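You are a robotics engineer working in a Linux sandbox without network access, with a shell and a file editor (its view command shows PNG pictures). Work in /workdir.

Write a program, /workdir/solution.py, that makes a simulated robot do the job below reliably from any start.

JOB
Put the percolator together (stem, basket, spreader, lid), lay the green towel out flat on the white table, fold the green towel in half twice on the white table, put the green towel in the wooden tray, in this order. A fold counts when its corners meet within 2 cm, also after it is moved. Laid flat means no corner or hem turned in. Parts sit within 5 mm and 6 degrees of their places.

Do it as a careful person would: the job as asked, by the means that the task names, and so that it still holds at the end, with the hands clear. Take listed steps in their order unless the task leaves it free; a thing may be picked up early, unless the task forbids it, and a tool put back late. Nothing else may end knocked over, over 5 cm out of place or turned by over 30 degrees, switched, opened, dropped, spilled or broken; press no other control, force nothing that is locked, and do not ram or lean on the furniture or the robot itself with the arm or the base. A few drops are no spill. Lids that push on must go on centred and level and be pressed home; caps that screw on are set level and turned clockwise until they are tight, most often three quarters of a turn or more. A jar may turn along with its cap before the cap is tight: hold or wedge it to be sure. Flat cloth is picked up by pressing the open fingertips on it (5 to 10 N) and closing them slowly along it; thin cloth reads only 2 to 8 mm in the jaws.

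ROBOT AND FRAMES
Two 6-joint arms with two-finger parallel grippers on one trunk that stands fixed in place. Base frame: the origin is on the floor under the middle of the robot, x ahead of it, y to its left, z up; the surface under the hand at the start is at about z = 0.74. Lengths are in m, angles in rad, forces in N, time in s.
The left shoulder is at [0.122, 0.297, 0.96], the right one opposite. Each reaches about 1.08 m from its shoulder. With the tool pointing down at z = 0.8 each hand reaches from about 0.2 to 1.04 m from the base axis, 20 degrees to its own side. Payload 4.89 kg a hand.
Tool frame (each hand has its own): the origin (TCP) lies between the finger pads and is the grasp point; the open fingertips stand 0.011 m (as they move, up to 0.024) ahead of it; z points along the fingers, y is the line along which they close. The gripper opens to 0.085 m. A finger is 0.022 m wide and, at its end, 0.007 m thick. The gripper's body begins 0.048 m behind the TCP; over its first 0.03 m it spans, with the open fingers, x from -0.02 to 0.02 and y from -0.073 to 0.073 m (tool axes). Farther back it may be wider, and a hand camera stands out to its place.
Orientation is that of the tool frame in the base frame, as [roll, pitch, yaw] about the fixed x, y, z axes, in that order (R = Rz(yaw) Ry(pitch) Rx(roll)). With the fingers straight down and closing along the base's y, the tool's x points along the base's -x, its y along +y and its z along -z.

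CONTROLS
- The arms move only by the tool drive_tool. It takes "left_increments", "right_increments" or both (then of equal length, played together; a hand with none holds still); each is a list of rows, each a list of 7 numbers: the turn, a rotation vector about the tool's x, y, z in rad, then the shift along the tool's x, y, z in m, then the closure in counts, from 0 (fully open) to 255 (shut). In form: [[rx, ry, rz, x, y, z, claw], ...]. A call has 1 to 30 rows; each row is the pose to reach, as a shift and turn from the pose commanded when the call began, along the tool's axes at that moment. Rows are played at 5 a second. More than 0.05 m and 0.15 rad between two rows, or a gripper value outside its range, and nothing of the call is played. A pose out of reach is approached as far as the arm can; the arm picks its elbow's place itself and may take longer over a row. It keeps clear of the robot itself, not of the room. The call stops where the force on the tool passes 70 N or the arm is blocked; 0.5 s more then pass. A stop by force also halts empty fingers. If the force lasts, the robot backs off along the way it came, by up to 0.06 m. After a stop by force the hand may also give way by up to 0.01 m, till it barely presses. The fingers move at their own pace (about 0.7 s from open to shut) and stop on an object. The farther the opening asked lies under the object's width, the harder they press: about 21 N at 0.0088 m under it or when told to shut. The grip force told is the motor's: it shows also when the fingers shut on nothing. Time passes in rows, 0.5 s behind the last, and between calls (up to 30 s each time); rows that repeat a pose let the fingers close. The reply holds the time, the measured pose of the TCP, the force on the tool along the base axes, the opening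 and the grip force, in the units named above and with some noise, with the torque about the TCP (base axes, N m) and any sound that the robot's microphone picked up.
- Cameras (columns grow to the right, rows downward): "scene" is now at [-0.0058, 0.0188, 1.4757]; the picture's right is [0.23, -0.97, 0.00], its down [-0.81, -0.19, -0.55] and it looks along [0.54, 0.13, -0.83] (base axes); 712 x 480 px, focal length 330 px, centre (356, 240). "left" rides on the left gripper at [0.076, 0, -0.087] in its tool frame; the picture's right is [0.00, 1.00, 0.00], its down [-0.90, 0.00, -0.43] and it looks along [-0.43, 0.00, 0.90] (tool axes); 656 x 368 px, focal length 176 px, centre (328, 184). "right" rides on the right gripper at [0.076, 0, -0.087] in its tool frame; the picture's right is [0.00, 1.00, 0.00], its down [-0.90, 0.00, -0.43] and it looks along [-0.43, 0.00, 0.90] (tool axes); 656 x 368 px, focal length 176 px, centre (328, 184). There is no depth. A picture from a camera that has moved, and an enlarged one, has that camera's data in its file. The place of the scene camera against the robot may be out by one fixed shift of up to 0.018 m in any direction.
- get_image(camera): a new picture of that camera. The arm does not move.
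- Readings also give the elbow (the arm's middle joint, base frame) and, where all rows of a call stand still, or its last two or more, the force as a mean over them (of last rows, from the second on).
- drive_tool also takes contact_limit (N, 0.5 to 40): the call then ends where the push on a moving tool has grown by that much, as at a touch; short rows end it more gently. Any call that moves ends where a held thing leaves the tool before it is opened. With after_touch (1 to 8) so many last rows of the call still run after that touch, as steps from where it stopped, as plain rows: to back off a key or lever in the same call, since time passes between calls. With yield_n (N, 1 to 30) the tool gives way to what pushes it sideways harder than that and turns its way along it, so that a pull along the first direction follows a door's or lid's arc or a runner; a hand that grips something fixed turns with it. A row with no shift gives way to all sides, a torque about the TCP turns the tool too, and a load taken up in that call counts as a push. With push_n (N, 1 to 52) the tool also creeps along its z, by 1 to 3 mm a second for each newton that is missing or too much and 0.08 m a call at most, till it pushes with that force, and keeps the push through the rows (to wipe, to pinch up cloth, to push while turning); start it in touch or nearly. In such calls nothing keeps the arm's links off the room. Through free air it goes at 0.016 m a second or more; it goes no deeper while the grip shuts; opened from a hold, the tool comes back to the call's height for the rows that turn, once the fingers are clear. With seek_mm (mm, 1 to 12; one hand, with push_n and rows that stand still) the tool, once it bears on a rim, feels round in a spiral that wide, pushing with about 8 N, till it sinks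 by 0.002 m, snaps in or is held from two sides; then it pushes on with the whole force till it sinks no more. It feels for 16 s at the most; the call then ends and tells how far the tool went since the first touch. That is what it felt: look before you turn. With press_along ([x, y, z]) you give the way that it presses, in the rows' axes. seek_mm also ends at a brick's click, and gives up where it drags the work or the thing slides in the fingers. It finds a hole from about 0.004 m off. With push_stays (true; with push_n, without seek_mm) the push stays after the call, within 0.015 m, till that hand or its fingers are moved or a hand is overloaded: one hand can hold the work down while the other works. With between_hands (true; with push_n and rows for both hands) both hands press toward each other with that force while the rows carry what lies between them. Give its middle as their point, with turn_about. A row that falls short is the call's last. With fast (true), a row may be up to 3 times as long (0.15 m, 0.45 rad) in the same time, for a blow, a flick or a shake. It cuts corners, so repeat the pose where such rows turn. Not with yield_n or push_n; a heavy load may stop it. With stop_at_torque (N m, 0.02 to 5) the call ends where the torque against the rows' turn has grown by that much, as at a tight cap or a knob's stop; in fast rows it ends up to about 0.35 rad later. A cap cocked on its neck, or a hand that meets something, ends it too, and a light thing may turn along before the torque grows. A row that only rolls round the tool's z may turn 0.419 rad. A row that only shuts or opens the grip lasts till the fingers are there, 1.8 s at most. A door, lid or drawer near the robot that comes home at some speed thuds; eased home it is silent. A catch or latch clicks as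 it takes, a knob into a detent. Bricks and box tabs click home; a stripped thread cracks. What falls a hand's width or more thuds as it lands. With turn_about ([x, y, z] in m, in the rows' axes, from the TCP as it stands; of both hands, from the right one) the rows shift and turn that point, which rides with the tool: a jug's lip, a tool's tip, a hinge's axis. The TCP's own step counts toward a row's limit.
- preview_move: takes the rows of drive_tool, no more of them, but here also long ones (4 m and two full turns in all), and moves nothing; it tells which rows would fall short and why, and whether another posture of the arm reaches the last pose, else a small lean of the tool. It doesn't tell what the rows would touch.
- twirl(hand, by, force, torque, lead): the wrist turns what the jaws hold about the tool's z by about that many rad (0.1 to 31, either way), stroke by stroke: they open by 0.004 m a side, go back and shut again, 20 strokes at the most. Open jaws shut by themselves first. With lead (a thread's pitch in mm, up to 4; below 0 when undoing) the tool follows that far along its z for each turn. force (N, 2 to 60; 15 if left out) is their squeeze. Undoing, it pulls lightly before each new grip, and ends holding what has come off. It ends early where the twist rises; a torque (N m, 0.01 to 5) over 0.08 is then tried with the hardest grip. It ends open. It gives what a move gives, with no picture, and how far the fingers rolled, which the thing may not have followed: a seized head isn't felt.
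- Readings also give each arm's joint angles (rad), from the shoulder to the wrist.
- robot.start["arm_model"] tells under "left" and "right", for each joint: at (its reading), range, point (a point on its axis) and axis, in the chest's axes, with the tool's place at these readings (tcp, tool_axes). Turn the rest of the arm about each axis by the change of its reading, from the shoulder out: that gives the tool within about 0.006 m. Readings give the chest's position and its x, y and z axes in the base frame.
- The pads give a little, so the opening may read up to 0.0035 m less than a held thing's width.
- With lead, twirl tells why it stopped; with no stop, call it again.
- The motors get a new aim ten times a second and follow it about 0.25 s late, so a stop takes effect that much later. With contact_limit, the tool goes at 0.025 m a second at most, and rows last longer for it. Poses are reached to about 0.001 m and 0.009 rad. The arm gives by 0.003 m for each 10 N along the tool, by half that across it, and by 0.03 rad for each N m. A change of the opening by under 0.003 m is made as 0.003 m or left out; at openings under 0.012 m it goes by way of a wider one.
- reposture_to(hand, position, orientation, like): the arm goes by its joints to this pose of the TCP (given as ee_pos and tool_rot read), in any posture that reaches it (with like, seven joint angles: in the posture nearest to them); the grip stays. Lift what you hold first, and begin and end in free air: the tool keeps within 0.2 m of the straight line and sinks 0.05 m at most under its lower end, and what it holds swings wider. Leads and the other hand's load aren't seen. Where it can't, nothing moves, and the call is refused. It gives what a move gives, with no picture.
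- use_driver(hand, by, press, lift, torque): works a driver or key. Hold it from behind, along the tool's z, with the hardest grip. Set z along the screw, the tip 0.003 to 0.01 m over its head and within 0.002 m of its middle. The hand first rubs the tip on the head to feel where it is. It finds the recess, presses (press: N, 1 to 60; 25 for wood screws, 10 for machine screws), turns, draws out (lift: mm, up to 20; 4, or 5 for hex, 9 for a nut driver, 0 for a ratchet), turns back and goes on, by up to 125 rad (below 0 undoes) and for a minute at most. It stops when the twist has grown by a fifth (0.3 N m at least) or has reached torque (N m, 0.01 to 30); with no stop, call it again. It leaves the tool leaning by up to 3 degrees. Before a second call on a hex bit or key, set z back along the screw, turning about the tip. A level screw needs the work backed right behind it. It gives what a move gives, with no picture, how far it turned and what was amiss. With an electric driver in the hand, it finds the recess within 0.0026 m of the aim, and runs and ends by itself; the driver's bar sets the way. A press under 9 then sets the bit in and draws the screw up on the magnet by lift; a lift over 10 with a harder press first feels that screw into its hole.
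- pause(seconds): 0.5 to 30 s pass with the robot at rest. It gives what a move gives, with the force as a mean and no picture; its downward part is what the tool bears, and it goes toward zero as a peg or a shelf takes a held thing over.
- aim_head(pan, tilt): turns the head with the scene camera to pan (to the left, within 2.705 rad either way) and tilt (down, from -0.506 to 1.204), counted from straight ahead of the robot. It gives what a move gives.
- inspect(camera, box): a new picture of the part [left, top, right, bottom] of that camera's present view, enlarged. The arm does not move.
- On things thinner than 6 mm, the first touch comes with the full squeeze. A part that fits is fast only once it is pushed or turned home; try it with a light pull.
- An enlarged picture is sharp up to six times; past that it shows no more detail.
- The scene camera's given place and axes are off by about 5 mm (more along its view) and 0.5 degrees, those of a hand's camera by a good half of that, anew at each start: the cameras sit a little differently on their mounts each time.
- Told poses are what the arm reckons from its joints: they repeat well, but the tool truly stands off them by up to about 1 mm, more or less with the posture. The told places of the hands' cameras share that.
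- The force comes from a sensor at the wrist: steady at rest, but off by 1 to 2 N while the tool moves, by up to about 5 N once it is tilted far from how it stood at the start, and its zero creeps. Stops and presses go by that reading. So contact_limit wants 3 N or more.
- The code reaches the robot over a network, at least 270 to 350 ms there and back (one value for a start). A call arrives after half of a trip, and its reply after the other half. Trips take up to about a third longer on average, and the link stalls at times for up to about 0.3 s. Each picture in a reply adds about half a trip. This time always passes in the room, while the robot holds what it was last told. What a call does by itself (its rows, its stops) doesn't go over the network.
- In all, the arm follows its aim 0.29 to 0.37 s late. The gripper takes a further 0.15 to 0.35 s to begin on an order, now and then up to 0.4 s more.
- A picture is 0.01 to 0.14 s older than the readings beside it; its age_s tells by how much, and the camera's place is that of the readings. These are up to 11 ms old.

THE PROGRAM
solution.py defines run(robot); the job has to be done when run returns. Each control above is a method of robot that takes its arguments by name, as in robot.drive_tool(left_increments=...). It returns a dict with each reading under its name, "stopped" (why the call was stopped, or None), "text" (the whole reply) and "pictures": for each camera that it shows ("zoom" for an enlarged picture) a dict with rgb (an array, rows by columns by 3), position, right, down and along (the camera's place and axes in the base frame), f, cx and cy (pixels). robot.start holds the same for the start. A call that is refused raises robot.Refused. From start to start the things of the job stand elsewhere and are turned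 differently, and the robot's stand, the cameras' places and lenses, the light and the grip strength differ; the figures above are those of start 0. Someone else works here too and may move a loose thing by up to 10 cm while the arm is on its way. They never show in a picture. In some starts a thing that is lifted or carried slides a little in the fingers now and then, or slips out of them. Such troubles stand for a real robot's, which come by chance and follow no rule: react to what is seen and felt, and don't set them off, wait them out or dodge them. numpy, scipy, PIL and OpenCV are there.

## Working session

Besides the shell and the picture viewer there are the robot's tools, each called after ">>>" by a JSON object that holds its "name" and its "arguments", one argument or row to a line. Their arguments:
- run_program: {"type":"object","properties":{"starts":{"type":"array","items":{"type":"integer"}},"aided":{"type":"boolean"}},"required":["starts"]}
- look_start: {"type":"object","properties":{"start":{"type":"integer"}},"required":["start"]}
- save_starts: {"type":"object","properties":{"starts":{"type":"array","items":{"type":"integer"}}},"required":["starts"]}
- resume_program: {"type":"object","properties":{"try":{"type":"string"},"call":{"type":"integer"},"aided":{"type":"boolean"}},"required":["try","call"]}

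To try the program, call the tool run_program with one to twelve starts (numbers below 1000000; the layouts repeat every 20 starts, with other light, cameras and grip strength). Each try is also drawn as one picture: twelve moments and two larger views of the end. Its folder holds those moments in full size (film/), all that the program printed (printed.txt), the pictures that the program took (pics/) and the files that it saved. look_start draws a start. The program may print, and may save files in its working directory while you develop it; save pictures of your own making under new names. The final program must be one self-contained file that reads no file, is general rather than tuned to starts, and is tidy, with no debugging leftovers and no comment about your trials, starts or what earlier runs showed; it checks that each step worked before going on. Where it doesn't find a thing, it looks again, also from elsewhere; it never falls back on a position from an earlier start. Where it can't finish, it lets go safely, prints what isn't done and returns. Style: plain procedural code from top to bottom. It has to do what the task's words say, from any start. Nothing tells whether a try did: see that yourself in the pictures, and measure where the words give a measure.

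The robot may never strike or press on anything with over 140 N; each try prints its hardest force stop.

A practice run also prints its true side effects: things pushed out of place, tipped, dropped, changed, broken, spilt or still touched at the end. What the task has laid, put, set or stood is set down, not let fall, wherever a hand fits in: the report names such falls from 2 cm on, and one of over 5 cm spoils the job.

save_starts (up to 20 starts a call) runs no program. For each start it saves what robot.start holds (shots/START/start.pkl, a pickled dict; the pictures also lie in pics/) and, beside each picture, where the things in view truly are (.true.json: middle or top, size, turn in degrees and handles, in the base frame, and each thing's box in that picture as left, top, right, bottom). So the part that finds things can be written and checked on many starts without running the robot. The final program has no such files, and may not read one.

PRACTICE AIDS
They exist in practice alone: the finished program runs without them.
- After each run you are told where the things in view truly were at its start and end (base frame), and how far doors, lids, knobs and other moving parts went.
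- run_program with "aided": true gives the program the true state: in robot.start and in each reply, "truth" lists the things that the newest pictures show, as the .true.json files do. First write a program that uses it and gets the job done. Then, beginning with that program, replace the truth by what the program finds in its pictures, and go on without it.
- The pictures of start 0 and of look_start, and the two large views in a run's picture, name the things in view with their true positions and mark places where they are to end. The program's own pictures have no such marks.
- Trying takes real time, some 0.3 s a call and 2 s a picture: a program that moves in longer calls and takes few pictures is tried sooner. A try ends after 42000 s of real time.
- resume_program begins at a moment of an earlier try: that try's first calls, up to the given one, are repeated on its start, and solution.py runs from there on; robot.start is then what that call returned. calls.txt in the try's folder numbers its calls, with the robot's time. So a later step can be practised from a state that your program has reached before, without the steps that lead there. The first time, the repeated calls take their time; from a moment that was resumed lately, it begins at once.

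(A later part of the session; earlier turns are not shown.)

```bash
cd /workdir && cat src/e_hems.py src/g_fold.py src/z_run.py
```

```text
# ---------------------------------------------------------------- holding an edge by its faces
# A pinch holds a pleat, which seldom opens well when it is let go; an edge that lies flat between the pads does.
# A step gives each hand's pose and opening.

def edge_pose(side, xy, height, inward, lean=0.8, roll=0.0):
    """The pose for holding an edge, with the fingers pointing across it and the camera on this side of them (1 for left)."""
    return pointing(xy, height, bearing(inward) - side * (QUARTER - roll), lean * inward)


def easy_edge_pose(hand, xy, height, inward, lean):
    """The pose for holding an edge with the lean nearest to this one that leaves the arm room."""
    poses = [edge_pose(SIDE[hand], xy, height, inward, t) for t in np.arange(-0.3, 1.0, 0.05)]
    return max(poses, key=lambda q: min(room(hand, q), 0.02) - 0.005 * abs(q[4:] @ inward - lean))


def tracing(hand, start, run, inward, held, grip):
    """The steps by which the other hand, holding an edge at this pose next to the point start, raises it, and this hand gets astride
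    the edge, runs along it and shuts. grip tells how far along this hand goes in, and how far along, in and up the other one goes."""
    (entry, give, ahead, height), along, end = grip, unit(run), np.linalg.norm(run)
    raised = pointing(start + give * along + ahead * inward, height, held[3], held[4:] - max(0, held[4:] @ inward + 0.15) * inward)
    low = pointing((held[:3] + SHUT * axes(held)[:, 2])[:2], 0.02, held[3], held[4:])
    return [{hand: (jaws_over(edge_pose(np.sign(perp(inward) @ run), start + min(s, end) * along + deep * inward, 0.009 + 0.005 * roll, inward, roll=roll), w), w),
             other(hand): (shifted(low + up * (raised - low), 0.03 * up * (1 - up) * UP), 0.0)}
            for s, deep, roll, w, up in ((entry, -0.04, 0.8, 0.085, 1), (entry, 0.026, 0.8, 0.085, 1), (entry + 0.035, 0.026, 0.5, 0.06, 1),
                                         (entry + 0.08, 0.023, 0.15, 0.04, 0.5), (entry + 0.12, 0.021, 0, 0.025, 0), (end, 0.021, 0, 0.02, 0), (end, 0.021, 0, 0.0, 0))]


def room_for(steps):
    return min(room(h, q) for step in steps for h, (q, _) in step.items())


def play_steps(steps):
    """Goes slowly through these steps. True if the hands arrived."""
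    now, paths = {h: (here(h), S['width'][h]) for h in steps[0]}, {h: [] for h in steps[0]}
    for step in steps:
        n = math.ceil(max(max(apart(step[h][0][:3], q[:3]) / 0.018, apart(step[h][0][3:], q[3:]) / 0.11, abs(step[h][1] - w) / 0.008, 1) for h, (q, w) in now.items()))
        for h, (q, w) in now.items():
            paths[h] += [(q + t * (step[h][0] - q), w + t * (step[h][1] - w)) for t in np.arange(1, n + 1) / n]
        now = step
    return play({h: path + path[-1:] for h, path in paths.items()})


def waiting(hand, steps):
    """Where a hand waits before it traces an edge."""
    return shifted(steps[0][hand][0], [0.01, 0.11 * SIDE[hand], 0.06])


def trace(hand, steps):
    """Plays the steps of tracing. True if both hands then hold the edge."""
    arrived = play_steps([{**steps[0], hand: ((here(hand) + steps[0][hand][0]) / 2, 0.085)}] + steps[:-1]) and play_steps(steps[-1:])
    dbg_pinched(HANDS)
    dbg_snap(hand, 'traced')
    return arrived and has_cloth(*HANDS)


def hem_taking(corners):
    """For the near hem of a towel with these corners: the pose for pinching its left end, and the steps for tracing it to the right and back."""
    along = unit(corners[0] - corners[3])
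    start, inward = corners[3] + 0.046 * along, perp(along)
    pinches = [pointing(corners[3] + 0.034 * along + 0.012 * inward, 0.005, bearing(inward) + sign * (np.pi - less), (0, 0)) for less in (0, 0.1, 0.2) for sign in (-1, 1)]
    first = max(pinches, key=lambda q: min(room('left', q), 0.03))
    there = tracing('right', start, 0.22 * along, inward, shifted(first, 0.012 * along), (0.004, 0.004, 0.028, 0.08))
    return first, there, tracing('left', start + 0.22 * along, -0.235 * along, inward, there[-1]['right'][0], (0.042, 0.015, 0.028, 0.055))


def take_hem(cloth, corners):
    """Gets both ends of the near hem flat between the pads. True if they are held."""
    first, there, back = hem_taking(corners)
    if not (bring({'left': shifted(first, 0.09 * UP), 'right': waiting('right', there)}) and take_hold('left', first, cloth) and trace('right', there)):
        return False
    move({'left': at_height(here('left'), first[2] + 0.004)})
    open_out({'left': unit(corners[3] - corners[0])}, 0.045)
    return move({'left': waiting('left', back)}, width=0.085) and trace('left', back)


def let_slip(way):
    """Opens both hands, and lets the edge slide out of them onto the table as they go on this way."""
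    inward = -perp(unit(tip('left')[:2] - tip('right')[:2]))
    play_steps([{h: (easy_edge_pose(h, tip(h)[:2] + s * way, height, inward, here(h)[4:] @ inward), 0.025) for h in HANDS}
                for s, height in ((-0.008, 0.018), (-0.008, 0.018), (0.04, 0.022), (0.045, 0.09))])


# ---------------------------------------------------------------- folding the towel
# A pack is the rectangle that the folded towel covers. Its spine is the newest fold, and runs along its longer side.

HALVED, QUARTERED = np.array([0.297, 0.224]), np.array([0.224, 0.148])


def find_pack(cloth, facing):
    """The pack whose spine faces about this way. Its 'corners' run counter-clockwise, the spine's ends first; 'most' is the most that it measures."""
    middle, sides, angle = cv2.minAreaRect(cloth['points'].astype(np.float32))
    turn = facing + QUARTER + wrap(2 * (math.radians(angle) + QUARTER * (sides[0] > sides[1]) - facing)) / 2
    local, corners = (cloth['points'] - middle) @ np.array([heading(turn), perp(heading(turn))]).T, []
    for signs in CORNERS:
        a, b = (local * signs).T
        corners.append(placed(signs * [a[b > b.max() - 0.06].max(), b[a > a.max() - 0.06].max()], np.array([*middle, turn])))
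    sides = np.roll(corners, -1, 0) - corners
    lengths = np.linalg.norm(sides, axis=1).reshape(2, 2)
    dbg_pack(corners, lengths, cloth['spread'])
    return {'at': np.mean(corners, 0), 'turn': bearing(sides[0] - sides[2]), 'size': lengths.mean(0), 'most': lengths.max(0), 'corners': np.array(corners), 'cloth': cloth}


def look_at_pack(near, facing, layers):
    return find_pack(look_at_towel(near, 0.002 * layers), facing)


def is_folded(pack, size):
    """Whether the layers lie on each other: then they cover a rectangle of this size, and no more."""
    return np.all(pack['most'] < size + [0.014, 0.01]) and np.all(pack['size'] > size - 0.02) and pack['cloth']['spread'] * LONG * SHORT > 0.8 * np.prod(pack['size'])


def fold_arc(starts, ends):
    """The poses that carry a held edge from these points over to those."""
    u = unit(sum(ends.values()) - sum(starts.values()))
    return [{h: easy_edge_pose(h, starts[h] + s * (ends[h] - starts[h]), 0.014 + height * apart(ends[h], starts[h]), u, lean) for h in HANDS}
            for s, height, lean in ((0, 0.02, 0.25), (0.19, 0.21, 0.25), (0.425, 0.43, 0.15), (0.555, 0.455, 0.1), (0.76, 0.3, 0), (0.92, 0.12, -0.15), (1, 0, -0.25))]


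def first_fold(cloth, sheet):
    """Draws the flat towel nearer by its near hem and lays that on the far one, looking at it on the way. True if the hem got there."""
    corners, u = sheet['corners'], heading(sheet['turn'])
    if not take_hem(cloth, corners):
        return False
    starts, far = {h: tip(h)[:2] - DRAG * u for h in HANDS}, corners[1:3].mean(0) - DRAG * u
    if not (follow(fold_arc(starts, {h: xy + 0.39 * u for h, xy in starts.items()})[:3], step=0.02, hold=2) and has_cloth(*HANDS)):
        return False
    cloth = dye_map([picture(h, np.append(far - 0.07 * u + SIDE[h] * 0.09 * perp(u), TABLE), 0.15) for h in HANDS])
    far, u, along, fit = find_end(cloth, [sheet['model']], far, sheet['turn'], 95)
    u = unit(u)
    to_far = {h: (far - xy) @ perp(along) / (u @ perp(along)) for h, xy in starts.items()}
    dbg('  far end #%d' % S['n'], far, bearing(u), bearing(along) - QUARTER, fit, to_far, [(xy - far) @ perp(u) for xy in starts.values()])
    dbg_towel('    truth')
    ends = {h: xy + (2 * to_far[h] - LONG + 0.001) * u for h, xy in starts.items()}
    if not (fit > 0.6 and follow(fold_arc(starts, ends)[3:], step=0.02, hold=1) and has_cloth(*HANDS)):
        return False
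    dbg_snap('right', 'down')
    let_slip(u)
    return True


def spine_closing(q, width):
    """The poses and openings by which a leaning hand scoops up a spine."""
    return [(shifted(jaws_over(q, w), -0.7 * w * unit(q[4:])), w) for w in (*np.arange(width, 0.0149, -0.007), 0, 0)]


def take_spine(hand, q, width):
    """Feels for the table in front of a spine, and scoops the spine up. True if it is held."""
    closing = spine_closing(q, width)
    before = closing[0][0]
    move({hand: shifted(before, 0.008 * UP)}, width=width, step=0.03)
    move({hand: shifted(before, -0.004 * UP)}, step=0.002, contact_limit=3)
    dbg('  touched', here(hand)[2] - before[2], S['last'][hand + '_force'])
    play({hand: [(shifted(q, (here(hand)[2] - before[2] + 0.001) * UP), w) for q, w in closing]})
    dbg_pinched([hand])
    return has_cloth(hand)


def turning_over(corners):
    """The poses of the second fold. The right hand takes the spine's near end, and the left one traces both layers of the near edge
    from there to the corner. Then both turn the near half over onto the far one."""
    near_end, far_end, far, near = corners
    u, v, far_v = unit(far + far_end - near - near_end), unit(near - near_end), unit(far - far_end)
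    way = bearing(u)
    grip = pointing(near_end + 0.013 * u + 0.018 * v, 0.006, way, 0.8 * perp(u))
    grip[3] += np.pi * (way < arm_points('right', grip)[4])
    along = tracing('left', near_end + 0.018 * v, near - near_end - 0.043 * v, -perp(v), shifted(grip, -0.006 * v), (0.03, 0.033, 0.028, 0.083))
    ends = {'left': far - 0.024 * u - 0.025 * far_v, 'right': far_end - 0.013 * u + 0.012 * far_v}
    over = [{'left': pointing(ends['left'] - to_go * u, height, way - QUARTER, (0.82 - 1.2 * t) * u),
             'right': pointing(ends['right'] - 1.08 * to_go * u, 1.07 * height, grip[3] - np.pi * t, 0.8 * perp(u))}
            for t, to_go, height in ((0.2, 0.2, 0.064), (0.42, 0.142, 0.12), (0.55, 0.11, 0.13), (0.75, 0.06, 0.088), (0.92, 0.02, 0.043), (1, 0.002, 0.015))]
    return grip, along, over


def room_to_turn_over(corners):
    grip, along, over = turning_over(corners)
    off = {h: shifted(q, [*(-0.04 * unit(q[4:])), 0.015]) for h, q in over[-1].items()}
    return min(room('right', spine_closing(grip, 0.036)[0][0]), room_for(along[::3]), margin(over[2]), margin(off), room_round(corners))


def turning_spot():
    """The place and turn of the halved towel that leave the arms most room for the second fold."""
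    spots = np.mgrid[0.58:0.71:0.02, -0.06:0.07:0.02, 0:0.6:np.pi / 12].reshape(3, -1).T + [0, S['middle'][1], 0]
    return max(spots, key=lambda spot: room_to_turn_over(placed(CORNERS * HALVED / 2, spot)))


def turn_over(grip, along, over):
    """Plays the second fold, and lets go. True if the near half was carried all the way over."""
    if not take_spine('right', grip, 0.036):
        slip_off('right')
        return False
    turned = trace('left', along) and follow(over, step=0.02, hold=1)
    dbg_snap('left', 'down')
    if not turned:
        move({h: shifted(here(h), min(0, TABLE + 0.02 - tip(h)[2]) * UP) for h in HANDS}, step=0.02)
    for h in HANDS:
        slip_off(h)
    return turned


def second_fold(pack):
    """Turns the near half of the halved towel over onto the far one. Gives the new pack, or None."""
    for _ in range(5):
        if not is_folded(pack, HALVED):
            break
        grip, along, over = turning_over(pack['corners'])
        dbg('TURN OVER', room_to_turn_over(pack['corners']), pack['at'], pack['turn'])
        if room_to_turn_over(pack['corners']) < 0.008:
            spot = turning_spot()
            pack = shift(pack, spot[:2], pack['turn'] + wrap(spot[2] - pack['turn']), 0.03) or pack
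        elif (bring({'left': waiting('left', along), 'right': shifted(spine_closing(grip, 0.036)[0][0], 0.09 * UP)})
              and still_there('right', pack['cloth'], pack['corners'][0]) and turn_over(grip, along, over)):
            pack = look_at_pack(pack['at'], pack['turn'] + np.pi, 4)
            return pack if is_folded(pack, QUARTERED) else None
        pack = look_at_pack(pack['at'], pack['turn'] - QUARTER, 2)
    return None


# ---------------------------------------------------------------- putting the towel in the tray

def look_at_tray():
    """Finds the tray anew, and gives the dye map of what lies in and round it."""
    for z in (1.06, 1.2):
        park('left')
        bring({'right': camera_over('right', S['tray']['at'] - [0.03, 0], z, 0, room_beside)})
        pic = picture('right', np.append(S['tray']['at'], TABLE), z - 0.82)
        maps = mosaic([pic], S['tray']['at'], (0.7, 0.7), 0.003, TRAY_RIM)
        tray = find_rectangle(maps, TRAY_SIZE, S['tray']['turn'] + np.radians(np.arange(-30, 31, 2)), maps['tint'] < -0.1)
        dbg('  tray', tray['score'], tray['at'] - S['tray']['at'], tray['turn'] - S['tray']['turn'])
        if tray['score'] > 0.4:
            S['tray'] = tray
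            return dye_map([pic], TABLE + 0.012)
    raise Unfinished('the tray was not found again')


def swivel(pack, to, turn):
    """Slides and turns the folded towel under the right hand's open fingers."""
    stops = between(np.array([[*pack['at'], pack['turn']], [*to, pack['turn'] + turn]]))
    paths = [[pose(stop[:2], TABLE + fingertips(0.085) + 0.005, stop[2] + yaw) for stop in stops] for yaw in QUARTER * np.arange(-7, 8, 2)]
    park('left')
    push_along([{'right': q} for q in max(paths, key=lambda path: min(room('right', q) for q in path))], 0.085)


def carrying(spine, way, inward):
    """For a folded towel whose spine has its middle here and faces this way: the left hand's pose for pinching the closed corner, the
    steps by which the right one then takes the spine, and its poses for drawing the towel over the tray's long rim."""
    n, along = -heading(way), -perp(heading(way))
    first = pointing(spine - 0.082 * along + 0.01 * n, 0.012, way, -0.4 * n)
    steps = tracing('right', spine - 0.072 * along, 0.08 * along, n, shifted(first, 0.01 * along), (0.022, 0.002, 0.014, 0.055))
    spine, entry = spine + 0.021 * n + 0.008 * along, S['tray']['at'] - 0.19 * heading(inward)
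    stops = [(spine + 0.1 * (entry - spine), 0.022, way), (entry, 0.04, inward)]
    stops += [(S['tray']['at'] - s * heading(inward), height, inward) for s, height in ((0.16, 0.055), (0.1, 0.06), (0.05, 0.052), (0.0, 0.036), (-0.042, 0.032))]
    return first, steps, [edge_pose(1, xy, height, -heading(w)) for xy, height, w in stops]


def room_to_carry(spine, way, inward):
    first, steps, keys = carrying(spine, way, inward)
    corners = placed(CORNERS * QUARTERED / 2, np.array([*(spine - QUARTERED[1] / 2 * heading(way)), way + QUARTER]))
    return min(room('left', first), room_for(steps[::3]), room_round(corners))


def carry_to_tray(pack, inward):
    """Takes the folded towel by its spine and draws it into the tray. True if it was laid down in there."""
    first, steps, keys = carrying(pack['corners'][:2].mean(0), inward + wrap(pack['turn'] - QUARTER - inward), inward)
    if not (bring({'left': shifted(first, 0.08 * UP), 'right': shifted(steps[0]['right'][0], 0.05 * UP)}) and still_there('left', pack['cloth'], first[:2])):
        return False
    pinch('left', first, 0.04, 7, TABLE + 0.008)
    dbg_snap('right', 'pinched')
    held = has_cloth('left') and trace('right', steps)
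    move({'left': shifted(first, 0.003 * UP)})
    move({'left': here('left')}, width=0.045, hold=1)
    move({'left': shifted(here('left'), [0, 0.08, 0.12])})
    dbg_snap('right', 'shut')
    arrived = held and move({'right': keys}, step=0.02, turn=0.1) and has_cloth('right')
    dbg_snap('right', 'in')
    slip_off('right')
    return arrived


def put_away(pack):
    """Puts the folded towel in the tray. True once it is seen to lie in there, still folded."""
    look_at_tray()
    for _ in range(5):
        inward = wrap(2 * S['tray']['turn']) / 2 - QUARTER
        entry = S['tray']['at'] - 0.19 * heading(inward)
        way = max(inward + np.arange(-0.6, 0.61, 0.1), key=lambda w: min(0.03, room_to_carry(entry - 0.09 * heading(w), w, inward)) - 0.02 * abs(w - inward))
        spot, turn = entry - 0.164 * heading(way), wrap(way + QUARTER - pack['turn'])
        dbg('CARRY', spot, way, inward, room_to_carry(entry - 0.09 * heading(way), way, inward))
        if abs(turn) > 0.15 or apart(spot, pack['at']) > 0.025:
            swivel(pack, spot, turn)
        elif carry_to_tray(pack, inward):
            cloth = look_at_tray()
            return len(cloth['points']) > 500 and is_folded(find_pack(cloth, inward), QUARTERED) and inset(S['tray'], cloth['points']).min() > 0.005
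        pack = look_at_pack(spot, way, 4)
        if not is_folded(pack, QUARTERED):
            break
    return False


def fetch_from_tray():
    """Takes the towel out of the tray, if it lies in there, and draws it out on the table."""
    points = look_at_tray()['points']
    points = points[inset(S['tray'], points) > 0.05]
    if len(points) > 300:
        q = pose(points[np.linalg.norm(points - points.mean(0), axis=1).argmin()], TABLE + 0.12)
        if bring({'right': q}):
            pinch('right', q, 0.045, 7, TABLE + 0.02)
            trail_out('right', bearing(S['middle'] - q[:2]))
            put_down()


# ---------------------------------------------------------------- the job

def do_towel(to_do):
    """Lays the towel flat, folds it twice and puts it away; where a step turns out badly, it starts over."""
    steps = list(to_do)
    find_work_place()
    for tries in range(1):
        if tries:
            to_do[:] = steps
            put_down()
            fetch_from_tray()
        cloth, sheet = lay_flat()
        dbg_towel('FLAT')
        to_do.pop(0)
        pack = first_fold(cloth, sheet) and second_fold(look_at_pack(sheet['at'] - [0.05, 0], np.pi, 2))
        if pack:
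            dbg_towel('FOLDED')
            to_do.pop(0)
            if put_away(pack):
                dbg_towel('AWAY')
                to_do.pop(0)
                return
    raise Unfinished('the towel did not stay evenly folded')


def stand_clear():
    """Puts down any cloth that is still held, and takes both hands away."""
    try:
        if S.get('assembled'):
            put_down()
        bring({h: parking(h) for h in HANDS})
    except S['robot'].Refused as trouble:
        print(f'The hands could not be taken away: {trouble}')


def run(robot):
    to_do = ['put the percolator together', 'lay the towel flat', 'fold the towel twice', 'put the towel in the tray']
    begin(robot)
    try:
        survey()
        park('right')
        assemble()
        to_do.pop(0)
        do_towel(to_do)
        print('The job is done.')
    except (Unfinished, robot.Refused) as trouble:
        print(f'Stopped, because {trouble}. Not done: {", ".join(to_do)}.')
    stand_clear()
    dbg('END', to_do)
```

```bash
cd /workdir && cat src/f_flatten.py
```

```text
# ---------------------------------------------------------------- laying the towel flat

INSET_ALONG, INSET_ACROSS = 0.032, 0.011  # where a corner is pinched: along one hem, and in from it
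DRAG = 0.15  # how far the towel is drawn toward the robot before the first fold


def room_at_hem(corners):
    """The least room for taking the near hem of a towel with these corners, and for laying it down at the far one."""
    first, there, back = hem_taking(corners)
    u = unit(corners[1] - corners[0])
    ends = [{h: (edge_pose(SIDE[h], corners[i] - s * u, 0.02, u, lean), 0) for h, i in zip(HANDS, ends)} for ends, s, lean in (((3, 0), DRAG - 0.02, -0.1), ((2, 1), DRAG, 0.25))]
    return min(room('left', first) + 0.01, room_for([there[0], there[3], there[-1], back[0], back[3], back[-1], *ends]), room_round(corners))


def room_round(corners):
    return clear_of_things(np.linspace(corners, np.roll(corners, 1, 0), 8)).min() - 0.01


def find_work_place():
    """Notes the middle of the bare lane between the board and the tray, and the spot where the flat towel is handled best."""
    edges = [S[k]['at'][1] - side * np.abs(heading(S[k]['turn'])[::-1]) @ S[k]['size'] / 2 for k, side in (('board', 1), ('tray', -1))]
    S['middle'] = np.array([max(0.55, S['table']['at'][0] - 0.15), np.mean(edges)])
    spots = np.mgrid[0.7:0.81:0.015, -0.09:0.05:0.015].reshape(2, -1).T + [0, S['middle'][1]]
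    S['spot'] = max(spots, key=lambda spot: room_at_hem(spot + CORNERS * [LONG, SHORT] / 2))


def look_at_towel(near, height=0.002):
    """The dye map from both hands' cameras, side by side over the towel, which is first looked for near this point."""
    z, radius = 1.1, 0.22
    for _ in range(4):
        spots = {h: np.array([near[0], S['middle'][1] + SIDE[h] * 0.12]) for h in HANDS}
        bring({h: camera_over(h, spots[h], z, SIDE[h] * QUARTER) for h in HANDS})
        cloth = dye_map([picture(h, np.append(spots[h] + [0, SIDE[h] * 0.04], TABLE), radius) for h in HANDS], TABLE + height)
        if len(cloth['points']) < 1500:
            near, z, radius = S['middle'], 1.2, 0.5
        elif z > 1.1 or abs(cloth['points'][:, 0].mean() - near[0]) > 0.1:
            near, z, radius = cloth['points'].mean(0), 1.1, 0.22
        else:
            return cloth
    raise Unfinished('the towel was not found on the table')


def corner_pinches(hand, cloth, corner, free=room_beside):
    """The poses for pinching a corner along either hem, each with its worth: less where the arm is cramped or other cloth lies by that hem."""
    pinches = []
    for along, across in (corner['hems'], corner['hems'][::-1]):
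        xy = corner['at'] + INSET_ALONG * along + INSET_ACROSS * across
        outside = -np.sign(perp(along) @ across) * perp(along)
        crowded = dye_at(cloth, corner['at'] + np.mgrid[0.02:0.075:12j, 0.008:0.024:5j].T @ [along, outside]).mean()
        for yaw in wrap(bearing(along) + QUARTER * np.array([-1, 1])):
            q = max((pointing(xy, 0.005, yaw, lean * heading(yaw)) for lean in (0, -0.14, 0.14, -0.28, 0.28)), key=lambda p: min(0.025, free(hand, p)))
            cramped = 10 * max(0, 0.02 - free(hand, q)) + 10 * np.clip(0.035 - clear_of_things(xy), 0, 0.03) + 0.02 * abs(yaw - SIDE[hand] * 0.5)
            if free(hand, q) > 0.003:
                pinches.append({'worth': corner['score'] - min(crowded, 0.15) - cramped - 0.2 * np.hypot(*q[4:]), 'hand': hand, 'pose': q, 'point': bearing(-along - across)})
    return pinches


def trail_out(hand, way):
    """Lets the towel hang from one hand, and draws it out on the table for the other one."""
    base = np.array([0.06, -0.42 * SIDE[hand]])

    def wish(middles, way):
        far = [np.linalg.norm(middles + s * heading(way) - base, axis=1) for s in (-0.25, 0.0)]
        return 10 * np.maximum(0, np.maximum(*far) - 0.82) + 10 * np.maximum(0, 0.36 - far[0]) + 0.3 * (1 - SIDE[hand] * math.sin(way))
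    return lay([present_hold([hand], way)], 0.5, 0.2, wish, 0.015)


def in_the_middle(middles, way):
    far = np.hypot(middles[:, 0] - 0.06 * math.cos(way) - 0.06, np.abs(middles[:, 1] - 0.06 * math.sin(way)) + 0.42)
    return 0.5 * np.linalg.norm(middles - S['middle'], axis=1) + 5 * np.maximum(0, far - 0.8) + 0.1 * abs(math.sin(way)) + 0.1 * math.cos(way) + 0.1


def onto_the_spot(middles, way):
    return 3 * np.linalg.norm(middles + [0.02, 0] - S['spot'], axis=1) + 3 * abs(wrap(way))


def hang_out(outward):
    """With a corner in each hand, draws the towel taut and lays it down: onto its spot if a short hem runs between the hands. outward gives
    each hand's yaw counted from its corner's point. Gives the way that it was laid, or None, and whether it was by such a hem."""
    line = unit(tip('left')[:2] - tip('right')[:2])
    hold = present_hold(HANDS, bearing(line) - QUARTER)
    hold['hands'] = {h: (beside, yaw + np.clip(wrap(bearing(SIDE[h] * line) + outward[h] - here(h)[3]), -0.8, 0.8)) for h, (beside, yaw) in hold['hands'].items()}
    hold, span = stretch(hold)
    if not has_cloth(*HANDS) or span < 0.2:
        return None, False
    if span < 0.31:
        return lay([hold, reverse(hold)], LONG - 0.045, SHORT, onto_the_spot, 0.008), True
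    return lay([hold, reverse(hold)], SHORT - 0.045, SHORT, in_the_middle, 0.05), False


def next_pinch(hand, way, spot):
    """Looks at the towel that the other hand has drawn out this way, alone or (with a spot to look at) together with this one.
    Gives the best pinch at a corner that it trails, or None."""
    held, alone = tip(other(hand))[:2], spot is None
    spot = held - 0.36 * heading(way) if alone else spot
    bring({hand: camera_over(hand, spot, 1.12, SIDE[hand] * QUARTER, room_beside)})
    cloth = dye_map([picture(hand, np.append(spot, TABLE), 0.25)])
    if len(cloth['points']) < 500:
        return None
    end, corners = far_tip(cloth, held), find_corners(cloth)
    dbg_corners(cloth, corners + [end])
    if alone:
        corners = [c for c in corners + [end] if apart(c['at'], end['at']) < 0.025 and apart(end['at'], held) > 0.3]
    else:
        corners = [dict(c, score=c['score'] + 0.15 * (apart(c['at'], held) < 0.31)) for c in corners
                   if c['score'] > 0.62 and (held - c['at']) @ heading(way) > 0.07 and apart(c['at'], held) > 0.19]
    return max((p for c in corners for p in corner_pinches(hand, cloth, c)), key=lambda p: p['worth'], default=None)


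def open_by_corners(cloth):
    """Takes the towel hand over hand till it is laid down by a short hem. Drawn out by any point, it trails a corner; laid down
    by these two, it trails that corner's neighbours."""
    corners = find_corners(cloth)[:4] + [far_tip(cloth, S['middle'] + 0.5 * heading(a)) for a in np.arange(4) * QUARTER]
    dbg_corners(cloth, corners)
    best = max((p for h in HANDS for c in corners for p in corner_pinches(h, cloth, c, room)), default=None,
               key=lambda p: p['worth'] + 0.05 * SIDE[p['hand']] * (p['pose'][1] - S['middle'][1]))
    if not best:
        raise Unfinished('the towel lies out of reach')
    hand, spot = best['hand'], None
    outward = {hand: best['pose'][3] - best['point']}
    park(other(hand))
    way = trail_out(hand, best['point']) if take_hold(hand, best['pose']) else None
    for _ in range(4):
        hand = other(hand)
        best = way is not None and next_pinch(hand, way, spot)
        dbg('  next', best)
        if not (best and take_hold(hand, best['pose'])):
            return
        outward[hand] = best['pose'][3] - best['point']
        way, by_hem = hang_out(outward)
        if way is not None and by_hem:
            open_out({h: heading(way) for h in HANDS}, 0.045)
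            return
        if way is not None:
            spot = 0.6 * tip(hand)[:2] + 0.4 * tip(other(hand))[:2] - 0.15 * heading(way)
            put_down([other(hand)])


def find_near_hem(cloth):
    """The towel as it would lie if it were all as flat as its near hem; None unless that hem lies open."""
    points = cloth['points']
    at, _, right, fit = find_end(cloth, whole_weaves(), points[points[:, 0] < points[:, 0].min() + 0.09].mean(0) - [0.03, 0], np.pi, 55)
    corners = at + np.outer(CORNERS[:, 0] > 0, LONG * perp(unit(right))) - np.outer(CORNERS[:, 1], SHORT / 2 * right)
    dbg('  near hem', fit, corners[0], corners[3])
    return {'at': corners.mean(0), 'turn': bearing(perp(right)), 'size': np.array([LONG, SHORT]), 'corners': corners} if fit > 0.88 else None


def lay_again(way):
    """Lets the towel hang by the hem that the hands hold, and lays it down toward the robot (way -1) or, end for end, away from it (way 1)."""
    half, u = apart(tip('left'), tip('right')) / 2, np.array([1.0, 0.0])

    def laying(middle):
        end = middle + way * (LONG / 2 - 0.021) * u
        return [{h: easy_edge_pose(h, end + [-way * s, SIDE[h] * half], height, u, -way * np.interp(s, [0, 0.3], [0.3, 0])) for h in HANDS}
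                for s, height in lay_profile(LONG - 0.021, 0.014)]

    def cost(middle):
        keys, corners = laying(middle), middle + CORNERS * [LONG / 2 - 0.06, SHORT / 2]
        off = {h: shifted(q, [0.02 * way]) for h, q in keys[-1].items()}
        return apart(middle, S['spot']) - 10 * min(0.018, room_round(corners), *(margin(key) for key in (keys[0], keys[3], off)))
    middle = min(np.mgrid[0.56:0.71:0.02, -0.06:0.061:0.03].reshape(2, -1).T + [0, S['middle'][1]], key=cost)
    keys = laying(middle)
    dbg('  lay again', way, middle, min(margin(key) for key in keys))
    if follow(keys[:1], step=0.03, turn=0.1, hold=5) and follow(keys[1:], step=0.025, turn=0.1, hold=1) and has_cloth(*HANDS):
        let_slip(way * u)
        dbg_scene('again')
        slide({'at': middle, 'turn': 0, 'size': np.array([LONG, SHORT])}, [[*S['spot'], 0]], 0.045, 0.12)


def smooth(sheet):
    """Strokes each corner outward, so that a tip that is turned over or stands up is laid down."""
    corners = sheet['corners']
    for i, corner in enumerate(corners):
        out = unit(unit(corner - corners[i - 1]) + unit(corner - corners[i - 3]))
        stroke = [(-0.045, 0.02), (-0.04, 0.003), (0.02, 0.003), (0.02, 0.05)]
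        if sheet['flaws'][i, 0] > 1:
            stroke[:0] = [(-0.065, 0.02), (-0.06, 0.003), (-0.02, 0.003), (-0.005, 0.008), (0.015, 0.008), (0.015, 0.03)]
        ways = [(h, [reaching(h, corner + s * out, height, yaw, 0.53) for s, height in stroke]) for h in HANDS for yaw in wrap(bearing(out) + QUARTER * np.array([-1, 1]))]
        hand, keys = max(ways, key=lambda t: min(0.025, *(room(t[0], q) for q in t[1])) + 0.005 * SIDE[t[0]] * out[1] - 0.001 * abs(t[1][0][3]))
        if min(room_beside(hand, q) for q in keys) < 0.02:
            park(other(hand))
        if min(room_beside(hand, q) for q in keys) > 0 and clear_of_things(corner + 0.02 * out) > 0.015 and bring({hand: at_height(keys[0], TABLE + 0.08)}, 0.0):
            move({hand: keys}, step=0.012)
            dbg_snap(hand, 'smoothed')


def lay_flat():
    """Works on the towel till it lies flat on its spot with nothing turned in. Gives its map and its rectangle."""
    near, laid, smoothed = S['middle'], 0, False
    for _ in range(9):
        cloth = look_at_towel(near)
        dbg('LOOK', _, '#%d' % S['n'], 'spread', cloth['spread'])
        near, sheet = S['spot'], cloth['spread'] > 0.55 and find_near_hem(cloth)
        if sheet and cloth['spread'] > 0.88:
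            sheet = fit_sheet(cloth)
        flawed = sheet['flaws'] > 1 if sheet and 'flaws' in sheet else np.ones((4, 20), bool)
        if not sheet or laid > 4:
            open_by_corners(cloth)
            laid, smoothed = 0, False
        elif room_at_hem(sheet['corners']) < min(0.005, room_at_hem(S['spot'] + CORNERS * [LONG, SHORT] / 2) - 0.015):
            slide(sheet, [[*S['spot'], 0]], 0.045, 0.12)
        elif smoothed and not flawed.any():
            return cloth, sheet
        elif laid and not smoothed and not flawed[:, 5:16].any():
            smooth(sheet)
            smoothed = True
        elif take_hem(cloth, sheet['corners']):
            lay_again(1 if laid and flawed[[0, 3], 0].any() or laid == 2 else -1)
            laid, smoothed = laid + 1, False
        put_down()
    raise Unfinished('the towel does not lie flat')
```

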